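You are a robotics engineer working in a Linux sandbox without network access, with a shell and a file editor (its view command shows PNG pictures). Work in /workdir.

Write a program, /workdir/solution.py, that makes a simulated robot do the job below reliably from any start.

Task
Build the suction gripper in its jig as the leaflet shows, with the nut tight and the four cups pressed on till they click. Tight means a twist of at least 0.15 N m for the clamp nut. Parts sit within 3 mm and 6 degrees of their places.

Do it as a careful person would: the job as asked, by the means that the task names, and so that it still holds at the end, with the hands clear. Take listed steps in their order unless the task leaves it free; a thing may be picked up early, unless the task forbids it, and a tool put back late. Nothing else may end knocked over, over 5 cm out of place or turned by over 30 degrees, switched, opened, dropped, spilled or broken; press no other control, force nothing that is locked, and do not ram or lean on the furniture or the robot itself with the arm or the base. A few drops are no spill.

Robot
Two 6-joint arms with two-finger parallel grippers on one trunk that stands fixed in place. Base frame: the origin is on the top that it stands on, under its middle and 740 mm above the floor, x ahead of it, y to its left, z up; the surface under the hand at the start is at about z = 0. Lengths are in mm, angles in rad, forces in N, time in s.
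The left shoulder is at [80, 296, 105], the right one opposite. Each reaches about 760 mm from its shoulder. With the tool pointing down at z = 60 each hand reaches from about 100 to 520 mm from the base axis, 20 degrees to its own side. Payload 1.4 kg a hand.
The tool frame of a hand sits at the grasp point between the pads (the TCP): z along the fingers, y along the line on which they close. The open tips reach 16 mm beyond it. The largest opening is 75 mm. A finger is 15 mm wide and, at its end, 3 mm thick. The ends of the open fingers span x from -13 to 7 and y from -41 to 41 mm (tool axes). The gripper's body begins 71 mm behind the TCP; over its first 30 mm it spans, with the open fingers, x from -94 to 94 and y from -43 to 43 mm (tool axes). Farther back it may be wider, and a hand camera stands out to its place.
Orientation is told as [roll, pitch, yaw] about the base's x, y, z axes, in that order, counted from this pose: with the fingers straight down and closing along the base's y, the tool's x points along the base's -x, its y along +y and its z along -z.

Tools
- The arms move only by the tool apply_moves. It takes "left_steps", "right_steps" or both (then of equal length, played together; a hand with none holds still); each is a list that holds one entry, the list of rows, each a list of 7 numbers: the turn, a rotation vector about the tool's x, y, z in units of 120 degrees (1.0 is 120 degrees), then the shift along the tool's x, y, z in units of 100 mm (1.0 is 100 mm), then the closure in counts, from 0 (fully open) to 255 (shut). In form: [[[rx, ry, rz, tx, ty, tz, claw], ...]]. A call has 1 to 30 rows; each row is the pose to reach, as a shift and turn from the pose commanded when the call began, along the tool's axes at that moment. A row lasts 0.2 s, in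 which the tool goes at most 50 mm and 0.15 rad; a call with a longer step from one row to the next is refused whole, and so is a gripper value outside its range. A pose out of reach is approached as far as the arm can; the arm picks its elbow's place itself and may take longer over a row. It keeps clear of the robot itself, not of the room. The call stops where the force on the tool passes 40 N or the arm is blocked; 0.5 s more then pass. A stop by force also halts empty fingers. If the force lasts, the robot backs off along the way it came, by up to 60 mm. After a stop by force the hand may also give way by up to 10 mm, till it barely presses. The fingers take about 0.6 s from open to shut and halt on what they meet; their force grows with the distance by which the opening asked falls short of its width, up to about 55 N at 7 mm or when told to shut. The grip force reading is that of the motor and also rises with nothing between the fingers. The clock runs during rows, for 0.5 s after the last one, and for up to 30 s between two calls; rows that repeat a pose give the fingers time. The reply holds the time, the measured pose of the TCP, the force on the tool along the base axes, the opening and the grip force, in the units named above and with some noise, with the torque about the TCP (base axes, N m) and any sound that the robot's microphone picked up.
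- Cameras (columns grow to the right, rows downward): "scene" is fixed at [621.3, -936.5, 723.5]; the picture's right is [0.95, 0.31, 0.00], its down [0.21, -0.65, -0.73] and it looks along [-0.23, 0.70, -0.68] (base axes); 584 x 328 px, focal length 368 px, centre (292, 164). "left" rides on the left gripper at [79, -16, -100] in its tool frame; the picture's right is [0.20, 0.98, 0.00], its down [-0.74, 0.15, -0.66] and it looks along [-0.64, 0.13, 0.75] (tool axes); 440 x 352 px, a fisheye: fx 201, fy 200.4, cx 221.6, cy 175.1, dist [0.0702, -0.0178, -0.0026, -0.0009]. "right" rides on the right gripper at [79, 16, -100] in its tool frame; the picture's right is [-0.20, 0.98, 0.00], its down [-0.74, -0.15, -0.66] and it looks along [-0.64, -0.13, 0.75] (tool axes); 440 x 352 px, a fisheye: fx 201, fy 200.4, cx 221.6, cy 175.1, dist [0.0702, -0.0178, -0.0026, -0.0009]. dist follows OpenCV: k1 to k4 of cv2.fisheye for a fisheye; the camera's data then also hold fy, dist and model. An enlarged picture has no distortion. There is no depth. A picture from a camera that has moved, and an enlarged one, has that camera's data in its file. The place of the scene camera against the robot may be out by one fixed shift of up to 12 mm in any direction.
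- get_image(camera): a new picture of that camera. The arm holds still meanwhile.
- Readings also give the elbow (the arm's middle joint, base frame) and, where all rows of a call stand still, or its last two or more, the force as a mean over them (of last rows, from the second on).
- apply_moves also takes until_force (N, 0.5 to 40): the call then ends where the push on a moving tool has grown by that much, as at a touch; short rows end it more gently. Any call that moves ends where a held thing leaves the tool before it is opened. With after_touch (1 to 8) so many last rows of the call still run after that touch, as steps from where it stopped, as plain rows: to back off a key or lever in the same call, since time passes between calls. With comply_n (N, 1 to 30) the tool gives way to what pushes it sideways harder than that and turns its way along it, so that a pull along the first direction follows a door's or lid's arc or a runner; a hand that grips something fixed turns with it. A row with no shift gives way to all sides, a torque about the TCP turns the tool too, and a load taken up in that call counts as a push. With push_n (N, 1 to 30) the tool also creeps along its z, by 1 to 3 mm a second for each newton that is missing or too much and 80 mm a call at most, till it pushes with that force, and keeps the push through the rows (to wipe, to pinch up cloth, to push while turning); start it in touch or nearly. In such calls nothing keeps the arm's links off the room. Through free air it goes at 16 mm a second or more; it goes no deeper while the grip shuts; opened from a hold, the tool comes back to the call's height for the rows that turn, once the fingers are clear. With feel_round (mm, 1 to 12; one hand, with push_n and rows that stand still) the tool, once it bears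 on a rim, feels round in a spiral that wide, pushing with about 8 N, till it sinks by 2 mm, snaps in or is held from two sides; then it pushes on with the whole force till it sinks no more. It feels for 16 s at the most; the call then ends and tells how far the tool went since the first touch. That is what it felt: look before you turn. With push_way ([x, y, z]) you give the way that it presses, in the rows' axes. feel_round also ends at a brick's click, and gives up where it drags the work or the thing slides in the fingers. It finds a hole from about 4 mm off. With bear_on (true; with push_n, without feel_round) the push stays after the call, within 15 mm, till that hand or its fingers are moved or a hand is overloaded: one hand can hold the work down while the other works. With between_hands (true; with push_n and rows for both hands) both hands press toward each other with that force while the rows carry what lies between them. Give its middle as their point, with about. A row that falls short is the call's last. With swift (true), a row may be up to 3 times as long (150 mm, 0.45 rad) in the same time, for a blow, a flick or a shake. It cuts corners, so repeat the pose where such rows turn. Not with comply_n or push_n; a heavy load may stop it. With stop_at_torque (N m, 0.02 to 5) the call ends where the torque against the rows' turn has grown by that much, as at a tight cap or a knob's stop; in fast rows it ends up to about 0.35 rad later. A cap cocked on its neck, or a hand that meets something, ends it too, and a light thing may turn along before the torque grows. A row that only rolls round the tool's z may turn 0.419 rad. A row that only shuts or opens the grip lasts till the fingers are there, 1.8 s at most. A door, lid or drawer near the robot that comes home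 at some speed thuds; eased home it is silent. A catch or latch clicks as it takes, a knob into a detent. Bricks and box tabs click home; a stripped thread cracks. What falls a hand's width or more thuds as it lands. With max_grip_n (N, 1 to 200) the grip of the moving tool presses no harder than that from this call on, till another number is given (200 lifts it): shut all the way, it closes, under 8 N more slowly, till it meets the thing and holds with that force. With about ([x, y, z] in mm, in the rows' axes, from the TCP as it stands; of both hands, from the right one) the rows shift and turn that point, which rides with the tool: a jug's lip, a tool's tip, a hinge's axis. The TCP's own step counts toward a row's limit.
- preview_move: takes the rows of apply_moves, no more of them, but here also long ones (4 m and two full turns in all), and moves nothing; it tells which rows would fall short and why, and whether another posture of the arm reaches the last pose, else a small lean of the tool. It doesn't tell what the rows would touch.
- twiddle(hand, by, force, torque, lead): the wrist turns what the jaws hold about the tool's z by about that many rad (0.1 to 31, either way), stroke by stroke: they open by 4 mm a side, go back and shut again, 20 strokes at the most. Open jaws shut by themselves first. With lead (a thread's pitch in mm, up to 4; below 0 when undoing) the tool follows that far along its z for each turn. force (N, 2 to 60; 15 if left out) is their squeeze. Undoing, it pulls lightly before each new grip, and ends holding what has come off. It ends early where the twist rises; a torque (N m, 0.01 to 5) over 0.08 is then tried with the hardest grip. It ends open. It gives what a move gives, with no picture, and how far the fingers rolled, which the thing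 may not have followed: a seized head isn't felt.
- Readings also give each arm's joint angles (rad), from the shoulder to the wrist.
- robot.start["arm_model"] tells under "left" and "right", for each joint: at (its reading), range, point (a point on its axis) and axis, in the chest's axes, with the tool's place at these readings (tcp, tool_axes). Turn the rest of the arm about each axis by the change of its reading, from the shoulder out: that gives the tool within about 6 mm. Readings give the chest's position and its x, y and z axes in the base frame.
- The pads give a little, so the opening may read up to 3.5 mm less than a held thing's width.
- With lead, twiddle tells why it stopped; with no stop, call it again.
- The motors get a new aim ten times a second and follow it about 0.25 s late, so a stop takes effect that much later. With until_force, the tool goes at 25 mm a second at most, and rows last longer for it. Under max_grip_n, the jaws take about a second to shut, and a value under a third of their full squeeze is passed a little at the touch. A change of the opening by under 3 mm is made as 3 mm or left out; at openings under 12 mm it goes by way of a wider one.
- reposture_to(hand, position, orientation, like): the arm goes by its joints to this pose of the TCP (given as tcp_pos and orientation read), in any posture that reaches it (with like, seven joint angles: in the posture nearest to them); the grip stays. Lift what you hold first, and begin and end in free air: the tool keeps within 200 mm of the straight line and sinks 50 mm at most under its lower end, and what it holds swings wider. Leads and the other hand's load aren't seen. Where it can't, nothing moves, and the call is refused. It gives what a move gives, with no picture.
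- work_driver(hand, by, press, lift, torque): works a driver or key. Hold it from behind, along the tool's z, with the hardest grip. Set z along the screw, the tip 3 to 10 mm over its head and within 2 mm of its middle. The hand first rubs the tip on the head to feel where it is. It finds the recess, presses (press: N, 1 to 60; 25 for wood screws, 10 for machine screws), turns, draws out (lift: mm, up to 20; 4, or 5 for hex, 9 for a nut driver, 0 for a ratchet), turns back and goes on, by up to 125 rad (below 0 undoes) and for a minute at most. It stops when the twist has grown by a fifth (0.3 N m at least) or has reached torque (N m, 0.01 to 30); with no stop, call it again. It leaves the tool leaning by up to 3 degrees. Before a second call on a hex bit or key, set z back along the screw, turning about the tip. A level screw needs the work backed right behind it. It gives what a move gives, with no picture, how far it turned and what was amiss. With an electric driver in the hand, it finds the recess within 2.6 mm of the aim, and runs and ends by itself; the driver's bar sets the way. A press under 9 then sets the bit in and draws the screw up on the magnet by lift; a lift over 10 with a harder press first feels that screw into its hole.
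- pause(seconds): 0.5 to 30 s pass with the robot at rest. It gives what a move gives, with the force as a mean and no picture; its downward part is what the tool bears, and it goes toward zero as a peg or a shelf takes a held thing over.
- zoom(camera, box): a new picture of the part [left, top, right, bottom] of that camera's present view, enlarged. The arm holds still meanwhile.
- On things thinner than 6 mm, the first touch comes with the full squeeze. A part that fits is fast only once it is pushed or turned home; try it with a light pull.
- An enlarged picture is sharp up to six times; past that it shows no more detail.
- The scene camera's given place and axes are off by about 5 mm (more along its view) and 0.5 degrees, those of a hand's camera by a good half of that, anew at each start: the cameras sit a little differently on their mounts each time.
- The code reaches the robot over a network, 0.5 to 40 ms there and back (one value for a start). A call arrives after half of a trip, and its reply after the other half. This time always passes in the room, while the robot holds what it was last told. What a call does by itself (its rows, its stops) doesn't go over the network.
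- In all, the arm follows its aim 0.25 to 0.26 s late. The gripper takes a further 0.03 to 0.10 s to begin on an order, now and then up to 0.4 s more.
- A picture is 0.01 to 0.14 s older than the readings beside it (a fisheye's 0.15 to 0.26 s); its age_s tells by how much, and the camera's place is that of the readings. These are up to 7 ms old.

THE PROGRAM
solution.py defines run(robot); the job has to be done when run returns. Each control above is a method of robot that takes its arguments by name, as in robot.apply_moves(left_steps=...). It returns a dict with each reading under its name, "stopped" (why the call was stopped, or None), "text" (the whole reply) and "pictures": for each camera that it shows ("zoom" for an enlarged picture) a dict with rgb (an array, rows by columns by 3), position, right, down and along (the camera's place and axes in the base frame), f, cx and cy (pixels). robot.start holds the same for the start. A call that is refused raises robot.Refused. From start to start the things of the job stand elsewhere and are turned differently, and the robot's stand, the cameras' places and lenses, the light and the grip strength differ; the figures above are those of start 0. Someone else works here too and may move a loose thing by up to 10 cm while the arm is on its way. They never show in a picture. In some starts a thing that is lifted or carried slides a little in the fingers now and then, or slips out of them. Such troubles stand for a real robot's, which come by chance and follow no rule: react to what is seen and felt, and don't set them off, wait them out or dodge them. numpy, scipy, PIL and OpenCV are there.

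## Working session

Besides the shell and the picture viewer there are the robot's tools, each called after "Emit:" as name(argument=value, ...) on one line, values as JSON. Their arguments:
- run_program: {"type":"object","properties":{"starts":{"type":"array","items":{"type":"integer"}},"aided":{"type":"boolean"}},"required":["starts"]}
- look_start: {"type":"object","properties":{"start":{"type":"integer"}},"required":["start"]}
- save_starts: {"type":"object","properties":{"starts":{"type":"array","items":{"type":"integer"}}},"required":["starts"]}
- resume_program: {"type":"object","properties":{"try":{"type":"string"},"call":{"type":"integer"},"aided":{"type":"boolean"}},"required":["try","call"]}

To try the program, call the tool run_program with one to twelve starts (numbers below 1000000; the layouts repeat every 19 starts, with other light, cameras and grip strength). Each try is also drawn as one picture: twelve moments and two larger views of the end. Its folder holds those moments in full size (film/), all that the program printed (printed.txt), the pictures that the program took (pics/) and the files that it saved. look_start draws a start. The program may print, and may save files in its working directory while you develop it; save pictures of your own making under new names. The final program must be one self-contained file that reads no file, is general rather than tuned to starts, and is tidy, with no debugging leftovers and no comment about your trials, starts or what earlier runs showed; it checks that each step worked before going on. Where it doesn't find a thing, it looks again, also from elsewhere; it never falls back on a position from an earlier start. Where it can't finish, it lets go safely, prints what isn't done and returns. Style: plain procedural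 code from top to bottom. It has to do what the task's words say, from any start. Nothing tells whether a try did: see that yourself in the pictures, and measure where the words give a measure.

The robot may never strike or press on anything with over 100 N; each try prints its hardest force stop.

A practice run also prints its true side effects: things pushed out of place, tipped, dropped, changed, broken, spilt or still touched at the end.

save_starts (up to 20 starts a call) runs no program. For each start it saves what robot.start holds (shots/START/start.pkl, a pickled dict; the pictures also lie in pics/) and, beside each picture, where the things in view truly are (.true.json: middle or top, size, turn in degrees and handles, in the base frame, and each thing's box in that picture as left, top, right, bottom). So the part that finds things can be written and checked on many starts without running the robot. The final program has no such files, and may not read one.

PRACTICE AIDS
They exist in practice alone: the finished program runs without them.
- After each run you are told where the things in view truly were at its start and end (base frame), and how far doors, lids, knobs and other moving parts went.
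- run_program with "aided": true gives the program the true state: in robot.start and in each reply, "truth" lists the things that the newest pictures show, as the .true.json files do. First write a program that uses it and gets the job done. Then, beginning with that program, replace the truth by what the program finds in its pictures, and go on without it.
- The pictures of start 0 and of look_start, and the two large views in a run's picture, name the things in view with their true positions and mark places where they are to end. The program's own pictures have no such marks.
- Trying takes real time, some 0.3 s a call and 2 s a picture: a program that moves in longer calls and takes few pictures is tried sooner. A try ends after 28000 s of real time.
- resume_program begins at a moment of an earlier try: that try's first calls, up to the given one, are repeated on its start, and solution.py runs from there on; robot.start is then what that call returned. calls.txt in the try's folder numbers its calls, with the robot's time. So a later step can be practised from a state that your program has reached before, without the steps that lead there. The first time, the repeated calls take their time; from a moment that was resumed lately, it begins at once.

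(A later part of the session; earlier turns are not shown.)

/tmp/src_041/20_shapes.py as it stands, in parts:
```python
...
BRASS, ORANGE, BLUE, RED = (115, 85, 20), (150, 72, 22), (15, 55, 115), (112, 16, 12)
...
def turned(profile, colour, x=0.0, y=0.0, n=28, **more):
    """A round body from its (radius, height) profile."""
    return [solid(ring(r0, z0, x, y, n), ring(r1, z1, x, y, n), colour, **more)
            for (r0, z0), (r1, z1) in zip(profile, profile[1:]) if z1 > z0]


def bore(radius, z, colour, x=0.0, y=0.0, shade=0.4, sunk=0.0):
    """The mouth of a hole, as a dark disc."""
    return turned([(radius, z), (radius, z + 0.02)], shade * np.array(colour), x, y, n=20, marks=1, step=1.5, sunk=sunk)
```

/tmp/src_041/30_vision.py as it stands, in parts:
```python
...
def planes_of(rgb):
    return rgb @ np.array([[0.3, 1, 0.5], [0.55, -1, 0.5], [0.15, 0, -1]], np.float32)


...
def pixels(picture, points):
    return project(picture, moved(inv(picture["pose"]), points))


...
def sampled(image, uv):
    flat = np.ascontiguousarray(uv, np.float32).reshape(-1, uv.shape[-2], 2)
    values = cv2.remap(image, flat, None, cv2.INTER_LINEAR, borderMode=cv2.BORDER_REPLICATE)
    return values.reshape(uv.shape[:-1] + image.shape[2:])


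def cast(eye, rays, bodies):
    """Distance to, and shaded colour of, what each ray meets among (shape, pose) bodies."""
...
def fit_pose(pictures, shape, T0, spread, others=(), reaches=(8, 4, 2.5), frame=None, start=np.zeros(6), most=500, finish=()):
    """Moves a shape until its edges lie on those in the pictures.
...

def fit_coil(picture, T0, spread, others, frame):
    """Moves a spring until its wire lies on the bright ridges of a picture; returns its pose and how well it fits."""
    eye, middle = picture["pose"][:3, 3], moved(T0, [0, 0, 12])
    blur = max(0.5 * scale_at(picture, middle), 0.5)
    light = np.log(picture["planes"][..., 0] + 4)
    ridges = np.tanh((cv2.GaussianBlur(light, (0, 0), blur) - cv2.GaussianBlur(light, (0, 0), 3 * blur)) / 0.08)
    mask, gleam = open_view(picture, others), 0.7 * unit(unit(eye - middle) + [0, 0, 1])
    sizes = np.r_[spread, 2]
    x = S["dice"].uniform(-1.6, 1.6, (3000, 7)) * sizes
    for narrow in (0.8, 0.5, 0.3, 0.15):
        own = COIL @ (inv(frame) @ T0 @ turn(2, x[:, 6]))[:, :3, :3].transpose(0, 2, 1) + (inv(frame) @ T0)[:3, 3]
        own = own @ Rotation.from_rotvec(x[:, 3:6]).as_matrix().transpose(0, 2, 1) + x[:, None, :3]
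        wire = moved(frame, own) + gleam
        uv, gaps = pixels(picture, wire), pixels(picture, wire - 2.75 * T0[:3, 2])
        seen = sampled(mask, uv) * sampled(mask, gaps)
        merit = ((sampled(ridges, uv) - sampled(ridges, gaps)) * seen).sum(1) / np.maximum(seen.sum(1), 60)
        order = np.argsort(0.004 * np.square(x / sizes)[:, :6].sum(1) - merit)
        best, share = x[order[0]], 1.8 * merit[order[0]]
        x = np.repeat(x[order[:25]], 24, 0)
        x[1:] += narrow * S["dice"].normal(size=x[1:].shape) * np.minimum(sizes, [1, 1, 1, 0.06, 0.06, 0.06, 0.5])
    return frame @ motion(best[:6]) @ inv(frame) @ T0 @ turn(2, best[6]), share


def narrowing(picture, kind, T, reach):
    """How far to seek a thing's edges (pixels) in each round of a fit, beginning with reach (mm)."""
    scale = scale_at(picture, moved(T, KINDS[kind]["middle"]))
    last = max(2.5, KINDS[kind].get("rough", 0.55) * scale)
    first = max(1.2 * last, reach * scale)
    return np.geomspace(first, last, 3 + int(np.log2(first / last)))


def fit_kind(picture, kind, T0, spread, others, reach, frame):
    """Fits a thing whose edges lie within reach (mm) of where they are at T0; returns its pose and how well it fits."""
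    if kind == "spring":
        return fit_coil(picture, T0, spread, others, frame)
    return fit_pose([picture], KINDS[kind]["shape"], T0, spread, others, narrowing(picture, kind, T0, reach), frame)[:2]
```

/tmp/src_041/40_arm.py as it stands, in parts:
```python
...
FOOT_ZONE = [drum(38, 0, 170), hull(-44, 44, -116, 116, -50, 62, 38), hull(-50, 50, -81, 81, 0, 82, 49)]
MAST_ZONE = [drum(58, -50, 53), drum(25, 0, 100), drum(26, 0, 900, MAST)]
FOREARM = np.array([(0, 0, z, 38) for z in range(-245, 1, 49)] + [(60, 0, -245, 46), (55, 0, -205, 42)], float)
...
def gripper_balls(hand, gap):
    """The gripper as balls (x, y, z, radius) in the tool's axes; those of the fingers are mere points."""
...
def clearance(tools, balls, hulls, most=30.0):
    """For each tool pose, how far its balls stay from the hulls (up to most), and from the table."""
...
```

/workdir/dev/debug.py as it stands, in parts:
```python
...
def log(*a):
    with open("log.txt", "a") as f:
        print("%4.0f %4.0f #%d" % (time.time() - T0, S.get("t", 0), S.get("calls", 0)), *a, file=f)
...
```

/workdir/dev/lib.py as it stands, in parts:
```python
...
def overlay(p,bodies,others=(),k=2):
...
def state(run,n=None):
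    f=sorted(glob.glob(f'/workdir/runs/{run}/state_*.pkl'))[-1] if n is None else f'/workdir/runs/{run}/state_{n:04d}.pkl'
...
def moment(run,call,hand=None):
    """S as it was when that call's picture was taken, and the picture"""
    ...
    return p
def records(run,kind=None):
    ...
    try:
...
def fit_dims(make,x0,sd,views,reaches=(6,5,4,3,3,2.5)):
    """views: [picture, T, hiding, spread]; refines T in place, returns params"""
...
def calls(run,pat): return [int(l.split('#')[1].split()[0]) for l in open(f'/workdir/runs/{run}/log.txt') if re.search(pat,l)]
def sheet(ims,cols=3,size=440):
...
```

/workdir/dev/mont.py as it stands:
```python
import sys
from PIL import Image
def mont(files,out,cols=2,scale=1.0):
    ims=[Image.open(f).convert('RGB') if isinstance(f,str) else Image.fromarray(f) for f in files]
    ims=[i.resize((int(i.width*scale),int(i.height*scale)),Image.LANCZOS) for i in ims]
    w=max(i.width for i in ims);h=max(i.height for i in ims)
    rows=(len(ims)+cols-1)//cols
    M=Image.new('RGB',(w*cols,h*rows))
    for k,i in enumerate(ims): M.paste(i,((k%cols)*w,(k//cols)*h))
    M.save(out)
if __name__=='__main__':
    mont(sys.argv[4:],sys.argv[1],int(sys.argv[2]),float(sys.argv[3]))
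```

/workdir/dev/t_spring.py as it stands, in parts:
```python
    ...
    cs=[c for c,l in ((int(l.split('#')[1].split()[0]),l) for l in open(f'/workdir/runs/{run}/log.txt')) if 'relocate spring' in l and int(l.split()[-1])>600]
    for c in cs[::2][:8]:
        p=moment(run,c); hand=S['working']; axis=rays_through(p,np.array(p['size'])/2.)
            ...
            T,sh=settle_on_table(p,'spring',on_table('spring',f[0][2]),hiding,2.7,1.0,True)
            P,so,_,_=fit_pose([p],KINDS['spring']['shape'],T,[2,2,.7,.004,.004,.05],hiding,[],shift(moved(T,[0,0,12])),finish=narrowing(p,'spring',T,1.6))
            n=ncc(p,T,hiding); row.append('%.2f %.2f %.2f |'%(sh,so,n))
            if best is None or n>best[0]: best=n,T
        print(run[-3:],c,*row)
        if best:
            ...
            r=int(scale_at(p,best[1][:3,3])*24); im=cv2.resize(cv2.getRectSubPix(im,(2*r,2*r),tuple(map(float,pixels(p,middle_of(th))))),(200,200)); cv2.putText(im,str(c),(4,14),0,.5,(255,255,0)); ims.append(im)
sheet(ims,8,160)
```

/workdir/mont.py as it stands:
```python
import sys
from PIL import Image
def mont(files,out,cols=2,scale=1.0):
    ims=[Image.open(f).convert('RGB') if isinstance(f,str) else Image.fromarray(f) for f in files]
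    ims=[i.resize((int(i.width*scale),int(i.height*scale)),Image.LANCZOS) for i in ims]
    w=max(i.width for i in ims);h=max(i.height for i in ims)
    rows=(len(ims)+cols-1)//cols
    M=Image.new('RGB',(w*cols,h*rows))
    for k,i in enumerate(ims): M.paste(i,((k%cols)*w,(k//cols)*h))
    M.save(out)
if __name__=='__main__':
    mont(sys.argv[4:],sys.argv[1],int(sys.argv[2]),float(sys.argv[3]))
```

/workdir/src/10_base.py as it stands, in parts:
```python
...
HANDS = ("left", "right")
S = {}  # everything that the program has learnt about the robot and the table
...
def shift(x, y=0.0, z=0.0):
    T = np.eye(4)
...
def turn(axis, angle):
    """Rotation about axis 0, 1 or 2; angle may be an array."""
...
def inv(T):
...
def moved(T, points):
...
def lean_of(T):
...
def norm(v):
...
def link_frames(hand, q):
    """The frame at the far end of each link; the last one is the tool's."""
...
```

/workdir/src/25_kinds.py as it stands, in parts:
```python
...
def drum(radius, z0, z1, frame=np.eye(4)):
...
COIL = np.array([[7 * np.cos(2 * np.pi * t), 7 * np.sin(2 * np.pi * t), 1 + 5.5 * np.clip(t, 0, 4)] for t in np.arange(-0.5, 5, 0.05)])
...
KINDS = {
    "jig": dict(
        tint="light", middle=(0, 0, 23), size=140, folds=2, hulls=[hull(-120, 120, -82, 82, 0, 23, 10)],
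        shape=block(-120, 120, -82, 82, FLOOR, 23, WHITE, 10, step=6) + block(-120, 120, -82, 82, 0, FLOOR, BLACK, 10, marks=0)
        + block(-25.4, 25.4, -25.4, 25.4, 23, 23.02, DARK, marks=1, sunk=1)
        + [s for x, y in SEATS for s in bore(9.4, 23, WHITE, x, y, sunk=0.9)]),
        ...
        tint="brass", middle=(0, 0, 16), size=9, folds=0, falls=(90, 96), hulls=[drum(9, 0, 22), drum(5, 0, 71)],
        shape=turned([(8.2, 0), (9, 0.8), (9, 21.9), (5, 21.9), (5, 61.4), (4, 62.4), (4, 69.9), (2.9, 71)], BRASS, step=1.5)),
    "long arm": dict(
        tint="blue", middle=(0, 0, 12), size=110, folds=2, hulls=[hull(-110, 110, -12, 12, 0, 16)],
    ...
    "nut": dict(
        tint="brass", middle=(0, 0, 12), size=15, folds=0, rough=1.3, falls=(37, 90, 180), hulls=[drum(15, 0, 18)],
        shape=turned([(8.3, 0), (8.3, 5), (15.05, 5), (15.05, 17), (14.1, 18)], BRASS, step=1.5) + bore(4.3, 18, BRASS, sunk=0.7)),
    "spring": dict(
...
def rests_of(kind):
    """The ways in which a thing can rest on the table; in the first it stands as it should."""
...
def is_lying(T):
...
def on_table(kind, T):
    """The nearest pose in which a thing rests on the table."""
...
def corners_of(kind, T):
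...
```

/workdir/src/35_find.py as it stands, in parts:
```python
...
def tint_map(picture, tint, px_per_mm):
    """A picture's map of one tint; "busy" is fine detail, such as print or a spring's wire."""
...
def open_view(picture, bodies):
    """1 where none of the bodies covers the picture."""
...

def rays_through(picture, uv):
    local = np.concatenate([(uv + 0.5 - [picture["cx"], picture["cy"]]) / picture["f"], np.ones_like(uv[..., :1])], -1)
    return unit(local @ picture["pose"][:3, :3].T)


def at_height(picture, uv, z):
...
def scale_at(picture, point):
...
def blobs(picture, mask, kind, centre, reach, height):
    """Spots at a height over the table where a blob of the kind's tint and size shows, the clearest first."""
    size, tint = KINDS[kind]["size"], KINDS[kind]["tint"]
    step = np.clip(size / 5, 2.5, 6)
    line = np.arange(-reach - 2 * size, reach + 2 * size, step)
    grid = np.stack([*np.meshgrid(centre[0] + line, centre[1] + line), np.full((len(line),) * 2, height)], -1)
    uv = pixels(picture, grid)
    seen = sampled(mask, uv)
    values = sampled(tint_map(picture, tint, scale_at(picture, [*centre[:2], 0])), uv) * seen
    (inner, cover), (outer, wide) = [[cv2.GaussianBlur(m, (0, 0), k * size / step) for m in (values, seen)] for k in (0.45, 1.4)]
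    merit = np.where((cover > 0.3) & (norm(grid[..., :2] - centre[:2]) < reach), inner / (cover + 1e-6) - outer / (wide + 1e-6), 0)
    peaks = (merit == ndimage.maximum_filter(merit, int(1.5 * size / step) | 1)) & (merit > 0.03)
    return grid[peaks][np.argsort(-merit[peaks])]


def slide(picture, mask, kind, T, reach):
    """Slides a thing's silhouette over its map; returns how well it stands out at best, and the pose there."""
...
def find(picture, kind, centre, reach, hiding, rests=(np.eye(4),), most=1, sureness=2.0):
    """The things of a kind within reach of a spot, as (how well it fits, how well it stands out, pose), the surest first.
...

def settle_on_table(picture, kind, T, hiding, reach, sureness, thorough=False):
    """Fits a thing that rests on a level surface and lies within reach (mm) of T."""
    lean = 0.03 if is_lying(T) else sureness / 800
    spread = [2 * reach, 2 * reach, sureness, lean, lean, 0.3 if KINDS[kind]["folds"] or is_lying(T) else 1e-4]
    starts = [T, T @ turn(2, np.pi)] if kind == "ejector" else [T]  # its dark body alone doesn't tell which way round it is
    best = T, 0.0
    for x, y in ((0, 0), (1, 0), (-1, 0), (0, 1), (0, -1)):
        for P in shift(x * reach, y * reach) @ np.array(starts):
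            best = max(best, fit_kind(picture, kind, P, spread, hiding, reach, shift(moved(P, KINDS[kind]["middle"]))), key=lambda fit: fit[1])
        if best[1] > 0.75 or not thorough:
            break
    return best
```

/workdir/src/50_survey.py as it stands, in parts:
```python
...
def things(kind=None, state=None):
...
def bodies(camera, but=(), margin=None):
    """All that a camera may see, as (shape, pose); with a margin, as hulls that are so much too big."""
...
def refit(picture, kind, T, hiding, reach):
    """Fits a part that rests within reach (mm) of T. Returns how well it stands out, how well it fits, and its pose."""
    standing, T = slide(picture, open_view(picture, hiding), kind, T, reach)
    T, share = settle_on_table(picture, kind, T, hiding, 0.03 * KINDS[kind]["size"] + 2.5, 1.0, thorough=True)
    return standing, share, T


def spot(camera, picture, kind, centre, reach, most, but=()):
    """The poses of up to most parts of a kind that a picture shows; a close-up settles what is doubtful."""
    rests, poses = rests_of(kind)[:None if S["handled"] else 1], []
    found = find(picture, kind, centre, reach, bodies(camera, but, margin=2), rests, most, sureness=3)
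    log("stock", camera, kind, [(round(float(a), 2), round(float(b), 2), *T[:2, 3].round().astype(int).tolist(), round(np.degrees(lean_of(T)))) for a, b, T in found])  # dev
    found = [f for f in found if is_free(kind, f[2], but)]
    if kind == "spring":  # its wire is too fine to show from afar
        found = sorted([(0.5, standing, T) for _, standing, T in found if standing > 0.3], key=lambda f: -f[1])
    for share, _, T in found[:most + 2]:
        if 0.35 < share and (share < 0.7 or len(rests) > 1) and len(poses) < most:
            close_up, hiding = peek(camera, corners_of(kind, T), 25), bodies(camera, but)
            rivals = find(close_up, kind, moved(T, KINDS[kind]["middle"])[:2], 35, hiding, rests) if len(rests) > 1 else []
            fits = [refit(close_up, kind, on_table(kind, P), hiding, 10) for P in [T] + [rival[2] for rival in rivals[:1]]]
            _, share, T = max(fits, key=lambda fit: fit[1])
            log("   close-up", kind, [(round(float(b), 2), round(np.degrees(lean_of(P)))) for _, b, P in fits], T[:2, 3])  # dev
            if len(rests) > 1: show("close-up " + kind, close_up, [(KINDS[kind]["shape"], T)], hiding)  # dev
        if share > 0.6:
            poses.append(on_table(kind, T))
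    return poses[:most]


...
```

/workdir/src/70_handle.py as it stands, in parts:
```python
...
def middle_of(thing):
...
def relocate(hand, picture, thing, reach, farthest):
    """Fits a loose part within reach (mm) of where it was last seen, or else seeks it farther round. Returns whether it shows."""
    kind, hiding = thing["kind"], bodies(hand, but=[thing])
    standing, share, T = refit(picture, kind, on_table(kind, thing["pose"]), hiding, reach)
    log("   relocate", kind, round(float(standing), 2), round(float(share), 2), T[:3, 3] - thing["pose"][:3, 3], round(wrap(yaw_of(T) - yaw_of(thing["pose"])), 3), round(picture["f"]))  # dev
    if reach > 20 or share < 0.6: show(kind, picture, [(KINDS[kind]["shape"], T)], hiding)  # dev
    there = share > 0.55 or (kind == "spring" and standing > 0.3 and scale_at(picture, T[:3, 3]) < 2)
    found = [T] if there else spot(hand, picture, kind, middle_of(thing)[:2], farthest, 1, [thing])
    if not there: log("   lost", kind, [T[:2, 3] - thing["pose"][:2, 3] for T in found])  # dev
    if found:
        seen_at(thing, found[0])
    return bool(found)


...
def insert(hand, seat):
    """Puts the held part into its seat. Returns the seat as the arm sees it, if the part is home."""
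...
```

View /tmp/m.png

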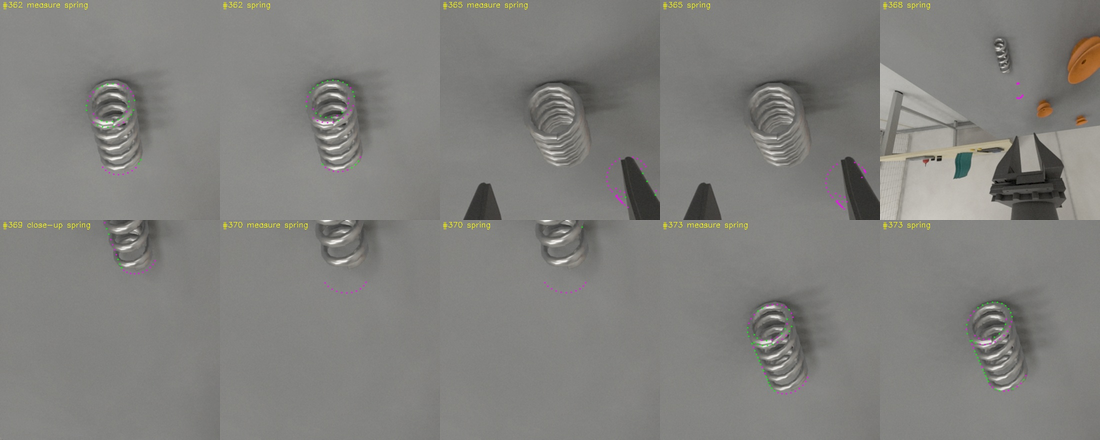

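```bash
cd /workdir; cat > /tmp/t.py <<'EOF'
exec(open('/workdir/dev/lib.py').read())
def terms(hand,q,gap=57):
    F, balls = link_frames(hand, q), gripper_balls(hand, gap)
    balls[balls[:, 0] > 25, 3] -= 7
    feet = [(shift(*S[side]["base"][:2]) @ T, half, rounding) for side in HANDS for T, half, rounding in FOOT_ZONE]
    return np.array([clearance(F[5], balls, feet[0::3],60.)[0],clearance(F[5], balls, feet[1::3]+feet[2::3],60.)[0],clearance(F[5], balls, MAST_ZONE,60.)[0], clearance(F[2], FOREARM, MAST_ZONE,68.)[0] - 8, clearance(inv(F[1]) @ F[5], balls, [drum(60, -264, 45)],60.)[0]]).T
run='042_start213'; state(run)
for r in records(run,'send'):
    if r[0] in (208,218,242,258,229,232,276): print(r[0],r[4],terms('right',r[4][None])[0].round())
# closest approaches that went well / badly in all recent runs
good=[];bad=[]
for d in sorted(glob.glob('/workdir/runs/04[012]*')):
    run=os.path.basename(d)
    try: state(run)
    except Exception: continue
    short=set(calls(run,"meet the robot"))
    for r in records(run,'send'):
        if r[0] in short: bad.append((run[-3:],r[0],r[4],terms(r[2],r[4][None],r[6])[0]))
        elif r[0]%2==0: good.append(terms(r[2],r[4][None],r[6])[0])
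good=np.array(good); print('good lows',np.sort(good,0)[[0,2,10,30]].round())
for b in bad:
    if b[0]!='213': print(b[0],b[1],b[2],b[3].round())
EOF
python3 /tmp/t.py 2>&1 | head -50
```

```text
208 [-0.41 -0.84  2.46  0.82  0.19  0.18] [29. 56. 60. 60.  6.]
218 [-0.46 -0.69  2.49  0.81  0.16  0.19] [31. 45. 60. 60.  6.]
229 [-0.42 -0.82  2.47  0.84  0.2   0.2 ] [26. 53. 60. 60.  2.]
232 [-0.42 -0.82  2.47  0.82  0.2   0.2 ] [29. 54. 60. 60.  5.]
242 [-0.43 -0.75  2.48  0.81  0.19  0.2 ] [32. 49. 60. 60.  7.]
258 [-0.43 -0.77  2.46  0.84  0.19  0.21] [28. 52. 60. 60.  2.]
276 [-0.5  -0.45  2.57  0.68  0.09  0.18] [38. 28. 60. 60. 24.]
good lows [[26. -1. -3.  8.  1.]
 [27.  5.  3. 12.  2.]
 [29. 20. 12. 30.  7.]
 [34. 29. 23. 60. 19.]]
202 621 [1.7  0.61 1.37 0.78 0.28 0.51] [28.  3. 41. 18. 60.]
202 623 [1.69 0.61 1.41 0.74 0.26 0.5 ] [30.  2. 33. 19. 60.]
202 625 [1.69 0.61 1.41 0.74 0.26 0.5 ] [29.  2. 33. 19. 60.]
202 627 [1.69 0.61 1.41 0.74 0.26 0.5 ] [29.  2. 34. 19. 60.]
202 629 [1.69 0.6  1.41 0.73 0.26 0.5 ] [29.  1. 34. 18. 60.]
198 483 [ 1.71  0.58  1.42  1.12 -0.01 -0.32] [60. 31. -2. 13. 60.]
198 485 [ 1.71  0.58  1.43  1.11 -0.02 -0.32] [60. 29. -3. 14. 60.]
198 487 [ 1.71  0.58  1.44  1.11 -0.02 -0.32] [60. 29. -3. 13. 60.]
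198 489 [ 1.71  0.58  1.44  1.11 -0.02 -0.32] [60. 30. -3. 12. 60.]
198 491 [ 1.71  0.58  1.43  1.11 -0.02 -0.32] [60. 29. -3. 13. 60.]
```

```bash
cd /workdir; cat > /tmp/e2.py <<'EOF'
import sys; sys.path.insert(0,'/workdir/dev'); from ed import *
sub('src/40_arm.py',"[drum(60, -264, 45)]","[drum(72, -264, 45)]")
f='src/30_vision.py'
cut(f,"def fit_coil(","def narrowing(","")
cut(f,"\n\ndef fit_kind(",None,"")
f='src/35_find.py'
sub(f,'''    seen = sampled(mask, uv)
    values = sampled(tint_map(picture, tint, scale), uv) * seen
''','''    seen = shrunk(sampled(mask, uv), 2.5 * scale / cell * (tint == "busy"))
    values = sampled(tint_map(picture, tint, scale), uv) * seen
''')
sub(f,'''def rays_through(''','''def shrunk(mask, rim):
    return cv2.erode(mask, np.ones((2 * int(rim) + 1,) * 2, np.uint8))


def rays_through(''')
sub(f,'''def settle_on_table(picture, kind, T, hiding, reach, sureness, thorough=False):
    """Fits a thing that rests on a level surface and lies within reach (mm) of T."""
''','''def ridges_of(image, blur):
    return np.tanh(cv2.GaussianBlur(image, (0, 0), blur) - cv2.GaussianBlur(image, (0, 0), 3 * blur))


def fit_coil(picture, T, hiding):
    """Moves a spring over the table until its wire lies on the bright ridges of a picture; returns its pose and how well it fits."""
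    px = scale_at(picture, T[:3, 3])
    ridges = ridges_of(np.log(picture["planes"][..., 0] + 4) / 0.08, max(0.5 * px, 0.5)) * shrunk(open_view(picture, hiding), 2.5 * px)
    for span, steps, spare in ((1.0, 9, 22), (0.25, 3, 6), (0.1, 3, 3)):
        middle, trials = moved(T, KINDS["spring"]["middle"]), []
        centre, line = pixels(picture, middle), np.arange(-40 - spare, 41 + spare) * px / 2
        window = sampled(ridges, centre + np.stack(np.meshgrid(line, line), -1))
        power = np.sqrt(cv2.matchTemplate(window ** 2, np.ones((81, 81), np.float32), cv2.TM_CCORR) + 20)
        for yaw, spin in itertools.product(np.linspace(-span, span, steps) if is_lying(T) else [0], np.linspace(-span, span, steps)):
            P, wire = shift(middle) @ turn(2, 0.6 * yaw) @ shift(-middle) @ T @ turn(2, 2.8 * spin), np.zeros((81, 81), np.uint8)
            course = 40 + (pixels(picture, moved(P, COIL) + [0, 0, 0.3]) - centre) * 2 / px
            cv2.polylines(wire, [np.int32(16 * course)], False, 255, 2, cv2.LINE_AA, 4)
            model = ridges_of(np.float32(wire) / 38, max(1, 1 / px))
            _, merit, _, place = cv2.minMaxLoc(cv2.matchTemplate(window, model / norm(model.ravel()), cv2.TM_CCORR) / power)
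            trials.append((merit, shift(at_height(picture, centre + (np.array(place) - spare) * px / 2, middle[2]) - middle) @ P))
        merit, T = max(trials, key=lambda trial: trial[0])
    return T, 1.5 * merit


def settle_on_table(picture, kind, T, hiding, reach, sureness, thorough=False):
    """Fits a thing that rests on a level surface and lies within reach (mm) of T; returns its pose and how well it fits."""
    if kind == "spring":
        return fit_coil(picture, T, hiding)
''')
sub(f,'''            best = max(best, fit_kind(picture, kind, P, spread, hiding, reach, shift(moved(P, KINDS[kind]["middle"]))), key=lambda fit: fit[1])
''','''            fit = fit_pose([picture], KINDS[kind]["shape"], P, spread, hiding, narrowing(picture, kind, P, reach),
                           shift(moved(P, KINDS[kind]["middle"])))
            best = max(best, fit[:2], key=lambda fit: fit[1])
''')
f='src/50_survey.py'
cut(f,"    standing, T = slide(picture, open_view(picture, hiding), kind, T, reach)","def spot(",'''    standing, slid = slide(picture, open_view(picture, hiding), kind, T, reach)
    near = 0.03 * KINDS[kind]["size"] + 2.5
    best = settle_on_table(picture, kind, slid, hiding, near, 1.0, thorough=True)
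    if best[1] < 0.75 and norm(slid[:3, 3] - T[:3, 3]) > near:
        best = max(best, settle_on_table(picture, kind, T, hiding, near, 1.0), key=lambda fit: fit[1])
    return standing, best[1], best[0]


''')
EOF
python3 /tmp/e2.py; sed -i "s/P,so,_,_=fit_pose/so=0#/; s/n=ncc(p,T,hiding); row.append('%.2f %.2f %.2f |'%(sh,so,n))/n=sh; row.append('%.2f'%sh)/; s/print(run\[-3:\],c,\*row)/print(c,*row,end=' | ')/; s/cs\[::2\]\[:8\]/cs[:14]/; s/sheet(ims,8,160)/sheet(ims,11,115)/" dev/t_spring.py; time python3 dev/t_spring.py 042_start209 042_start210 042_start211 042_start213
```

```text
337 0.98 0.47 | 340 0.99 0.51 | 362 0.31 0.67 | 365 0.27 0.73 | 373 0.29 0.64 | 376 0.34 0.75 | 381 0.13 0.50 | 384 0.33 0.70 | 400 0.29 0.27 | 418 0.92 0.62 | 235 0.87 0.39 | 238 0.92 0.60 | 260 0.26 0.59 | 266 0.38 0.34 | 269 0.31 0.36 | 285 0.23 0.91 | 288 0.25 0.84 | 303 0.91 0.53 | 306 0.89 0.56 | 243 1.11 0.43 | 246 1.08 0.52 | 252 1.06 0.50 | 255 1.00 0.55 | 272 1.23 0.38 | 275 1.12 0.43 | 281 1.16 0.46 | 286 1.11 0.75 | 289 0.92 0.72 | 304 1.11 0.37 | 307 1.10 0.45 | 310 0.96 0.81 | 327 0.23 0.58 | 330 0.22 0.19 | 115 0.99 0.64 | 118 0.93 0.64 | 134 0.35 0.69 | 137 0.30 0.72 | 153 0.91 0.55 | 156 0.89 0.46 | 
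real	2m27.539s
user	2m26.903s
sys	0m0.776s
```

View /tmp/m.png

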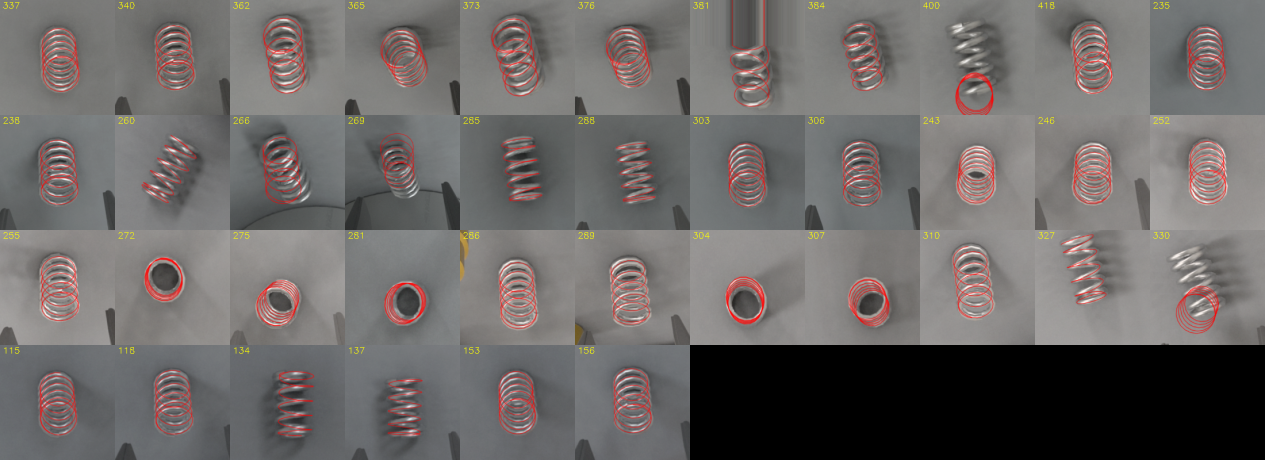

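```bash
cd /workdir; cat > /tmp/e3.py <<'EOF'
import sys; sys.path.insert(0,'/workdir/dev'); from ed import *
f='src/35_find.py'
sub(f,"for span, steps, spare in ((1.0, 9, 22), (0.25, 3, 6), (0.1, 3, 3)):","for swing, swings, twist, twists, spare in ((1.45, 15, 2.7, 7, 24), (0.12, 3, 0.6, 3, 8), (0.05, 3, 0.25, 3, 3)):")
sub(f,"np.linspace(-span, span, steps) if is_lying(T) else [0], np.linspace(-span, span, steps)","np.linspace(-swing, swing, swings) if is_lying(T) else [0], np.linspace(-twist, twist, twists)")
sub(f,"turn(2, 0.6 * yaw) @ shift(-middle) @ T @ turn(2, 2.8 * spin)","turn(2, yaw) @ shift(-middle) @ T @ turn(2, spin)")
EOF
python3 /tmp/e3.py; sed -i "s/for c in cs\[:14\]:/for c in [c for c in cs if c in (400,266,269,330,327,260,381,310,243)]:/" dev/t_spring.py; python3 dev/t_spring.py 042_start209 042_start210 042_start211; echo; cat > /tmp/t.py <<'EOF'
exec(open('/workdir/dev/lib.py').read())
log0=log
def log(*a): pass
# wide views: score at true springs and at empty spots
for run in ('042_start209','042_start210','042_start211','042_start213','041_start202'):
    cs=[int(l.split('#')[1].split()[0]) for l in open(f'/workdir/runs/{run}/log.txt') if 'relocate spring' in l and int(l.split()[-1])<400]
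    out=[]
    for c in sorted(set(cs))[:5]:
        p=moment(run,c); hand=S['working']
        for th in things('spring','loose'):
            hiding=bodies(hand,but=[th])
            if lean_of(th['pose'])>0.1 or sampled(open_view(p,hiding),pixels(p,corners_of('spring',th['pose']))).mean()<0.6: continue
            st,sh,T=refit(p,'spring',th['pose'],hiding,18)
            out.append('%.1f:%.2f/%.2f(%.0f)'%(scale_at(p,T[:3,3]),st,sh,norm(T[:2,3]-th['pose'][:2,3])))
    print(run,*out)
EOF
python3 /tmp/t.py
```

```text
381 0.24 0.50 | 400 0.29 0.62 | 260 0.26 0.58 | 266 0.39 0.64 | 269 0.30 0.47 | 243 1.11 0.48 | 310 0.95 0.84 | 327 0.23 0.67 | 330 0.22 0.48 | 
042_start209 1.1:0.37/0.74(2) 0.6:0.42/0.46(14) 0.5:0.25/0.65(5) 1.1:0.42/0.82(5) 0.8:0.39/0.83(3) 1.0:0.41/0.92(3) 1.0:0.37/0.96(1)
042_start210 1.0:0.36/0.80(3) 1.2:0.39/0.96(3) 0.9:0.40/0.80(2) 0.8:0.41/0.71(2) 1.0:0.45/0.60(1) 0.8:0.35/1.06(3) 1.4:0.55/0.69(3) 1.0:0.42/0.86(2) 1.1:0.40/0.91(4) 0.7:0.35/0.58(4)
042_start211 0.5:0.33/0.47(11) 0.6:0.33/0.70(5) 1.1:0.40/0.93(2) 0.6:0.37/0.62(6) 1.0:0.42/0.89(3) 0.9:0.36/0.88(3) 1.0:0.40/0.83(4) 0.8:0.34/0.76(1) 1.5:0.40/1.04(2) 0.9:0.40/0.91(1) 1.0:0.36/1.02(2) 0.7:0.34/0.89(2) 1.0:0.38/0.91(1) 0.9:0.38/0.89(1)
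042_start213 0.7:0.45/0.63(1) 1.0:0.37/0.82(1) 1.0:0.40/0.86(6) 1.2:0.37/0.91(0)
041_start202 1.2:0.43/0.68(1) 0.7:0.40/0.58(2) 0.8:0.42/0.76(1) 0.5:0.31/0.49(12) 1.0:0.43/0.71(1) 1.2:0.37/0.94(2) 0.6:0.33/0.38(9) 0.5:0.29/0.42(7) 0.7:0.28/0.41(4) 2.5:0.52/0.78(3) 0.9:0.38/0.84(3)
```

```bash
cd /workdir; sed -i 's/return T, 1.5 \* merit/return T, 1.75 * merit/' src/35_find.py; sed -i 's/scale_at(picture, T\[:3, 3\]) < 2)/scale_at(picture, T[:3, 3]) < 1)/' src/70_handle.py; awk '{n=substr($3,2)+0} n>=376&&n<=404' runs/042_start211/log.txt | sed 's/  */ /g; s/\[ /[/g; s/^ //' | cut -d' ' -f3- | grep "nut" | cut -c1-120 | head -30; cd runs/042_start211; python3 ../../dev/mont.py /tmp/m.png 5 0.5 $(ls v03{8,9}*nut*.jpg | grep -v "[0-9]_nut" | head -7) ../042_start209/v0190_close* ../042_start209/v019[0-9]_measure*
```

```text
#376 FORGET nut [117.17 -88.31 115.22]
#379 search right [145.14 -51.34 15. ] 78 80 ['nut']
#379 stock right nut [(0.89, 0.82, 206, -209, 180)]
#380 close-up nut [(0.45, 180), (0.69, 90)] [194.71 -199.06]
#380 add nut [194.71 -199.06 14.96] -3.7350232334814097
#380 plan nut [194.71 -199.06] right cost 7.9 tilt 16 to [325.72 -398.3 ] FALLEN 90 -> 90
#382 relocate nut 0.8 0.5 [-2.26 -1.09 0.27] -0.06 194
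#382 stock right nut [(0.66, 0.88, 207, -203, 0)]
#383 close-up nut [(0.79, 0), (0.8, 37)] [210.95 -203.83]
#383 lost nut [array([16.24, -4.76])]
#384 relocate nut 0.89 0.8 [0.02 0.2 -0.61] 0.016 1059
#384 measure nut 0.82 [0.11 0.37 0.21] z 4.61 37
#384 plan nut [211.08 -203.25] left cost 2.2 tilt 27 to [236.33 144.17] FALLEN 37 -> 0
#388 relocate nut 0.91 0.91 [-1.7 -1.64 0.17] -0.05 142
#389 relocate nut 0.84 0.78 [-0.36 -2.08 0.07] -0.121 900
#389 measure nut 0.66 [0.21 0.4 -0.21] z 4.64 38
#392 relocate nut 0.81 0.29 [0.16 1.58 0.45] 0.05 903
#392 stock left nut [(0.86, 0.81, 208, -204, 0)]
#393 close-up nut [(0.84, 0), (0.84, 0)] [205.98 -204.05]
#393 lost nut [array([-3.26, 2.53])]
#393 measure nut 0.52 [0.81 0.05 -0.27] z -0.27 0
#393 SECOND LOOK FAILED nut
#394 plan nut [205.98 -204.05] right cost 4.0 tilt 0 to None
#398 relocate nut 0.9 0.75 [0.02 0.59 -0.42] 0.0 211
#399 relocate nut 0.88 0.6 [0.63 -0.36 -0.39] 0.0 1114
#399 measure nut 0.66 [-0. 0.01 0.33] z -0.48 0
#402 relocate nut 0.87 0.76 [-0.11 0.22 -1.04] -0.0 878
#402 measure nut 0.64 [-0.2 -0.01 0.97] z -0.56 0
#403 RECOVERED nut
```

View /tmp/m.png

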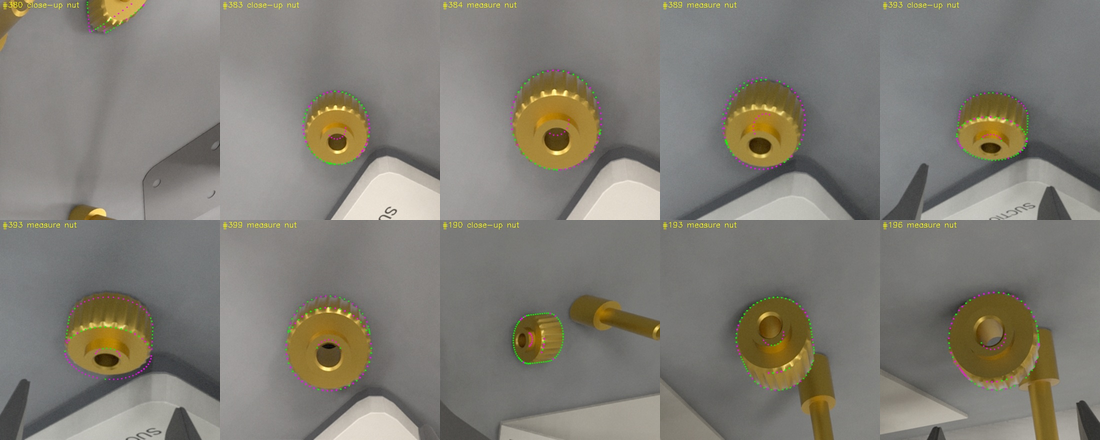

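```bash
cd /workdir; cat > /tmp/e4.py <<'EOF'
import sys; sys.path.insert(0,'/workdir/dev'); from ed import *
sub('src/25_kinds.py',"BRASS, step=1.5) + bore(4.3, 18, BRASS, sunk=0.7)),","BRASS, step=1.5)\n        + bore(4.3, 18, BRASS, sunk=0.7) + bore(4.3, -0.02, BRASS, sunk=-0.7)),")
EOF
python3 /tmp/e4.py; cat > dev/t_nut.py <<'EOF'
exec(open('/workdir/dev/lib.py').read())
def likeness(picture,kind,T,hiding):
    corners=pixels(picture,corners_of(kind,T)); low,high=corners.min(0),corners.max(0)
    uv=np.stack(np.meshgrid(*np.linspace(low,high,50).T),-1).reshape(-1,2)
    depth,colour=cast(picture['pose'][:3,3],rays_through(picture,uv),[(KINDS[kind]['shape'],T)])
    keep=(depth<1e8)&(sampled(open_view(picture,hiding),uv)>0.9)
    return np.corrcoef(np.log(planes_of(colour[keep])[:,0]),np.log(sampled(picture['planes'][...,0],uv)[keep]+4))[0,1]
kind=sys.argv[1]
for run,cs in eval(sys.argv[2]):
  for c in cs:
    p=moment(run,c); hand=S['working']; axis=rays_through(p,np.array(p['size'])/2.)
    centre=at_height(p,np.array(p['size'])/2.,12)
    but=[t for t in things(kind,'loose') if norm(middle_of(t)-centre)<50]; hiding=bodies(hand,but); row=[]
    for rest in rests_of(kind):
        f=find(p,kind,centre[:2],35,hiding,[rest])
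        if not f: row.append('%3d -'%round(np.degrees(lean_of(rest)))); continue
        _,sh,T=refit(p,kind,on_table(kind,f[0][2]),hiding,10)
        P,so,n,_=fit_pose([p],KINDS[kind]['shape'],T,[2,2,.7,.02,.02,.05],hiding,[],shift(moved(T,KINDS[kind]['middle'])),finish=narrowing(p,kind,T,1.6))
        row.append('%3d: %.2f %.2f n%3d %5.2f |'%(round(np.degrees(lean_of(rest))),sh,so,n,likeness(p,kind,P,hiding)))
    print(run[-3:],c,*row)
EOF
python3 dev/t_nut.py nut "[('042_start211',[383,384,389,393,399,366,369]),('042_start209',[190,193,196,172,175]),('042_start213',[374,377,380])]" 2>&1 | tail -20
```

```text
211 383   0: 0.79 0.82 n122  0.69 |  37: 0.81 0.86 n113  0.08 |  90: 0.38 0.47 n 74  0.12 | 180: 0.71 0.74 n129  0.75 |
211 384   0: 0.75 0.83 n126  0.67 |  37: 0.84 0.88 n113  0.09 |  90: 0.36 0.46 n 71  0.12 | 180: 0.73 0.78 n136  0.76 |
211 389   0: 0.86 0.84 n124  0.64 |  37: 0.63 0.76 n 90 -0.14 |  90: 0.43 0.56 n 98  0.22 | 180: 0.83 0.80 n143  0.76 |
211 393   0: 0.84 0.85 n119  0.48 |  37: 0.30 0.42 n 55  0.05 |  90: 0.36 0.51 n 53 -0.08 | 180: 0.84 0.88 n148  0.73 |
211 399   0: 0.66 0.76 n110  0.63 |  37: 0.49 0.48 n 74  0.32 |  90: 0.45 0.49 n 56 -0.05 | 180: 0.77 0.78 n135  0.55 |
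211 366   0: 0.94 0.94 n128  0.74 |  37: 0.32 0.38 n 55  0.42 |  90: 0.36 0.43 n 46  0.23 | 180: 0.51 0.53 n 83  0.37 |
Traceback (most recent call last):
  File "/workdir/dev/t_nut.py", line 11, in <module>
    p=moment(run,c); hand=S['working']; axis=rays_through(p,np.array(p['size'])/2.)
  File "<string>", line 61, in moment
FileNotFoundError: [Errno 2] No such file or directory: '/workdir/runs/042_start211/meta_0369.pkl'
```

```bash
cd /workdir; cat > /tmp/t.py <<'EOF'
exec(open('/workdir/dev/lib.py').read())
ims=[];views=[]
for c in (384,389,393,399):
    p=moment('042_start211',c); hand=S['working']; kind='nut'; centre=at_height(p,np.array(p['size'])/2.,12)
    hiding=bodies(hand,things('nut')); f=find(p,kind,centre[:2],35,hiding,[rests_of(kind)[3]])
    _,sh,T=refit(p,kind,on_table(kind,f[0][2]),hiding,10)
    P,so,n,_=fit_pose([p],KINDS[kind]['shape'],T,[2,2,3,.01,.01,.05],hiding,[],shift(moved(T,KINDS[kind]['middle'])),finish=narrowing(p,kind,T,1.6)); print(so,P[:3,3])
    im=overlay(p,[(KINDS[kind]['shape'],P)],hiding); u=pixels(p,moved(T,[0,0,9]))*2; r=int(scale_at(p,T[:3,3])*2*21)
    ims.append(cv2.getRectSubPix(im,(2*r,2*r),tuple(map(float,u)))); views.append([p,P,hiding,[3,3,3,.002,.002,.02]])
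sheet(ims,4,330)
fit_dims(lambda r,h,b,R,c: turned([(r,0),(r,h),(R,h),(R,17),(c,18)],BRASS,step=1.5)+bore(b,-0.02,BRASS),[8.3,5,4.3,15.05,14.1],[1,1,1,.3,.5],views,(8,6,5,4,3))
EOF
python3 /tmp/t.py
```

```text
0.7873563218390804 [ 208.52 -203.53   17.54]
0.7877094972067039 [ 209.34 -204.3    18.37]
0.8771929824561403 [ 208.25 -204.33   18.69]
0.7616279069767442 [ 208.23 -203.86   17.51]
dims [7.99, 4.8, 4.55, 15.66, 15.0] +- [0.05, 0.06, 0.04, 0.08, 0.15] share [0.57 0.61 0.55 0.51]
```

View /tmp/m.png

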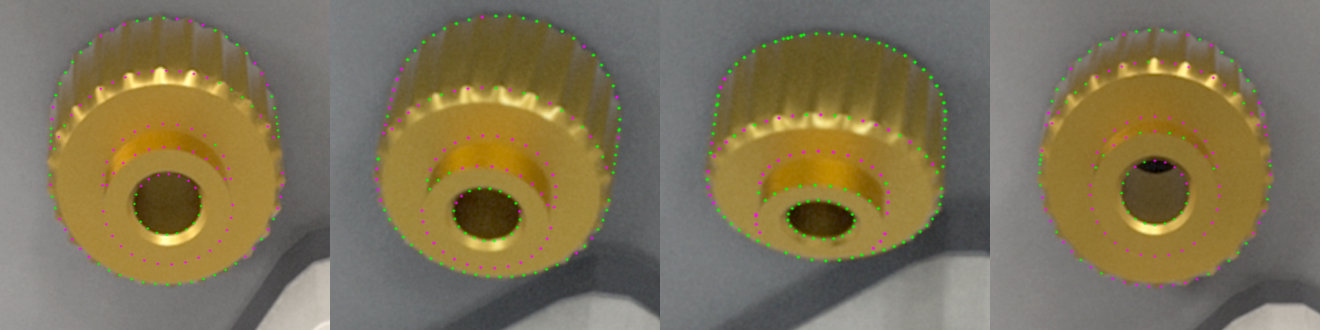

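```bash
cd /workdir; cat > /tmp/e5.py <<'EOF'
import sys; sys.path.insert(0,'/workdir/dev'); from ed import *
sub('src/25_kinds.py',"(8.3, 0), (8.3, 5)","(7.4, 0), (7.4, 5)")
sub('src/25_kinds.py',"falls=(37, 90, 180)","falls=(90, 180)")
EOF
python3 /tmp/e5.py; python3 - <<'EOF'
exec(open('/workdir/dev/lib.py').read())
for r in ('042_start209','042_start211','042_start213','042_start210'): print(r,calls(r,'measure nut'))
EOF
python3 dev/t_nut.py nut "[('042_start211',[383,384,389,393,399,366]),('042_start209',[190,193,196]),('042_start213',[374])]" 2>&1 | tail -20;  python3 dev/t_nut.py cup "[('042_start209',[262]),('042_start210',[183]),('042_start213',[181]),('042_start211',[191])]" 2>&1 | tail
```

```text
042_start209 [172, 175, 193, 196, 211, 214]
042_start211 [363, 366, 384, 389, 393, 399, 402]
042_start213 [355, 358, 377, 380]
042_start210 [156, 159]
211 383   0: 0.79 0.82 n122  0.69 |  90: 0.36 0.40 n 63 -0.06 | 180: 0.70 0.82 n142  0.79 |
211 384   0: 0.75 0.83 n126  0.67 |  90: 0.36 0.43 n 68  0.15 | 180: 0.74 0.84 n147  0.79 |
211 389   0: 0.86 0.84 n124  0.64 |  90: 0.47 0.58 n102  0.22 | 180: 0.80 0.84 n151  0.78 |
211 393   0: 0.84 0.85 n119  0.48 |  90: 0.36 0.51 n 53 -0.08 | 180: 0.80 0.88 n156  0.76 |
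211 399   0: 0.66 0.76 n110  0.63 |  90: 0.41 0.50 n 59 -0.13 | 180: 0.75 0.80 n137  0.62 |
211 366   0: 0.93 0.94 n127  0.75 |  90: 0.36 0.43 n 46  0.23 | 180: 0.52 0.49 n 77  0.41 |
209 190   0: 0.39 0.50 n 76  0.06 |  90: 0.84 0.86 n139  0.62 | 180: 0.40 0.47 n 85  0.20 |
209 193   0 -  90: 0.74 0.77 n135  0.43 | 180: 0.39 0.38 n 65  0.02 |
209 196   0: 0.24 0.33 n 47 -0.20 |  90: 0.63 0.62 n 67  0.22 | 180: 0.21 0.38 n 68 -0.02 |
213 374   0: 0.73 0.81 n121  0.84 |  90: 0.35 0.39 n 61  0.04 | 180: 0.59 0.60 n104  0.51 |
209 262   0: 0.26 0.27 n 23  0.05 |  67: 0.48 0.41 n 70  0.06 |  79: 0.62 0.62 n109 -0.03 | 180: 0.99 0.95 n156  0.22 |
210 183   0: 0.22 0.25 n 16 -0.03 |  67: 0.38 0.39 n 70 -0.11 |  79: 0.38 0.39 n 70 -0.27 | 180: 1.00 0.98 n179  0.04 |
213 181   0: 0.22 0.35 n 28 -0.03 |  67: 0.56 0.50 n 86  0.15 |  79: 0.48 0.48 n 84 -0.02 | 180: 0.99 0.93 n170  0.14 |
211 191   0: 0.28 0.31 n 37  0.31 |  67: 0.82 0.88 n182  0.63 |  79: 0.54 0.55 n118  0.41 | 180: 0.22 0.22 n 32  0.03 |
```

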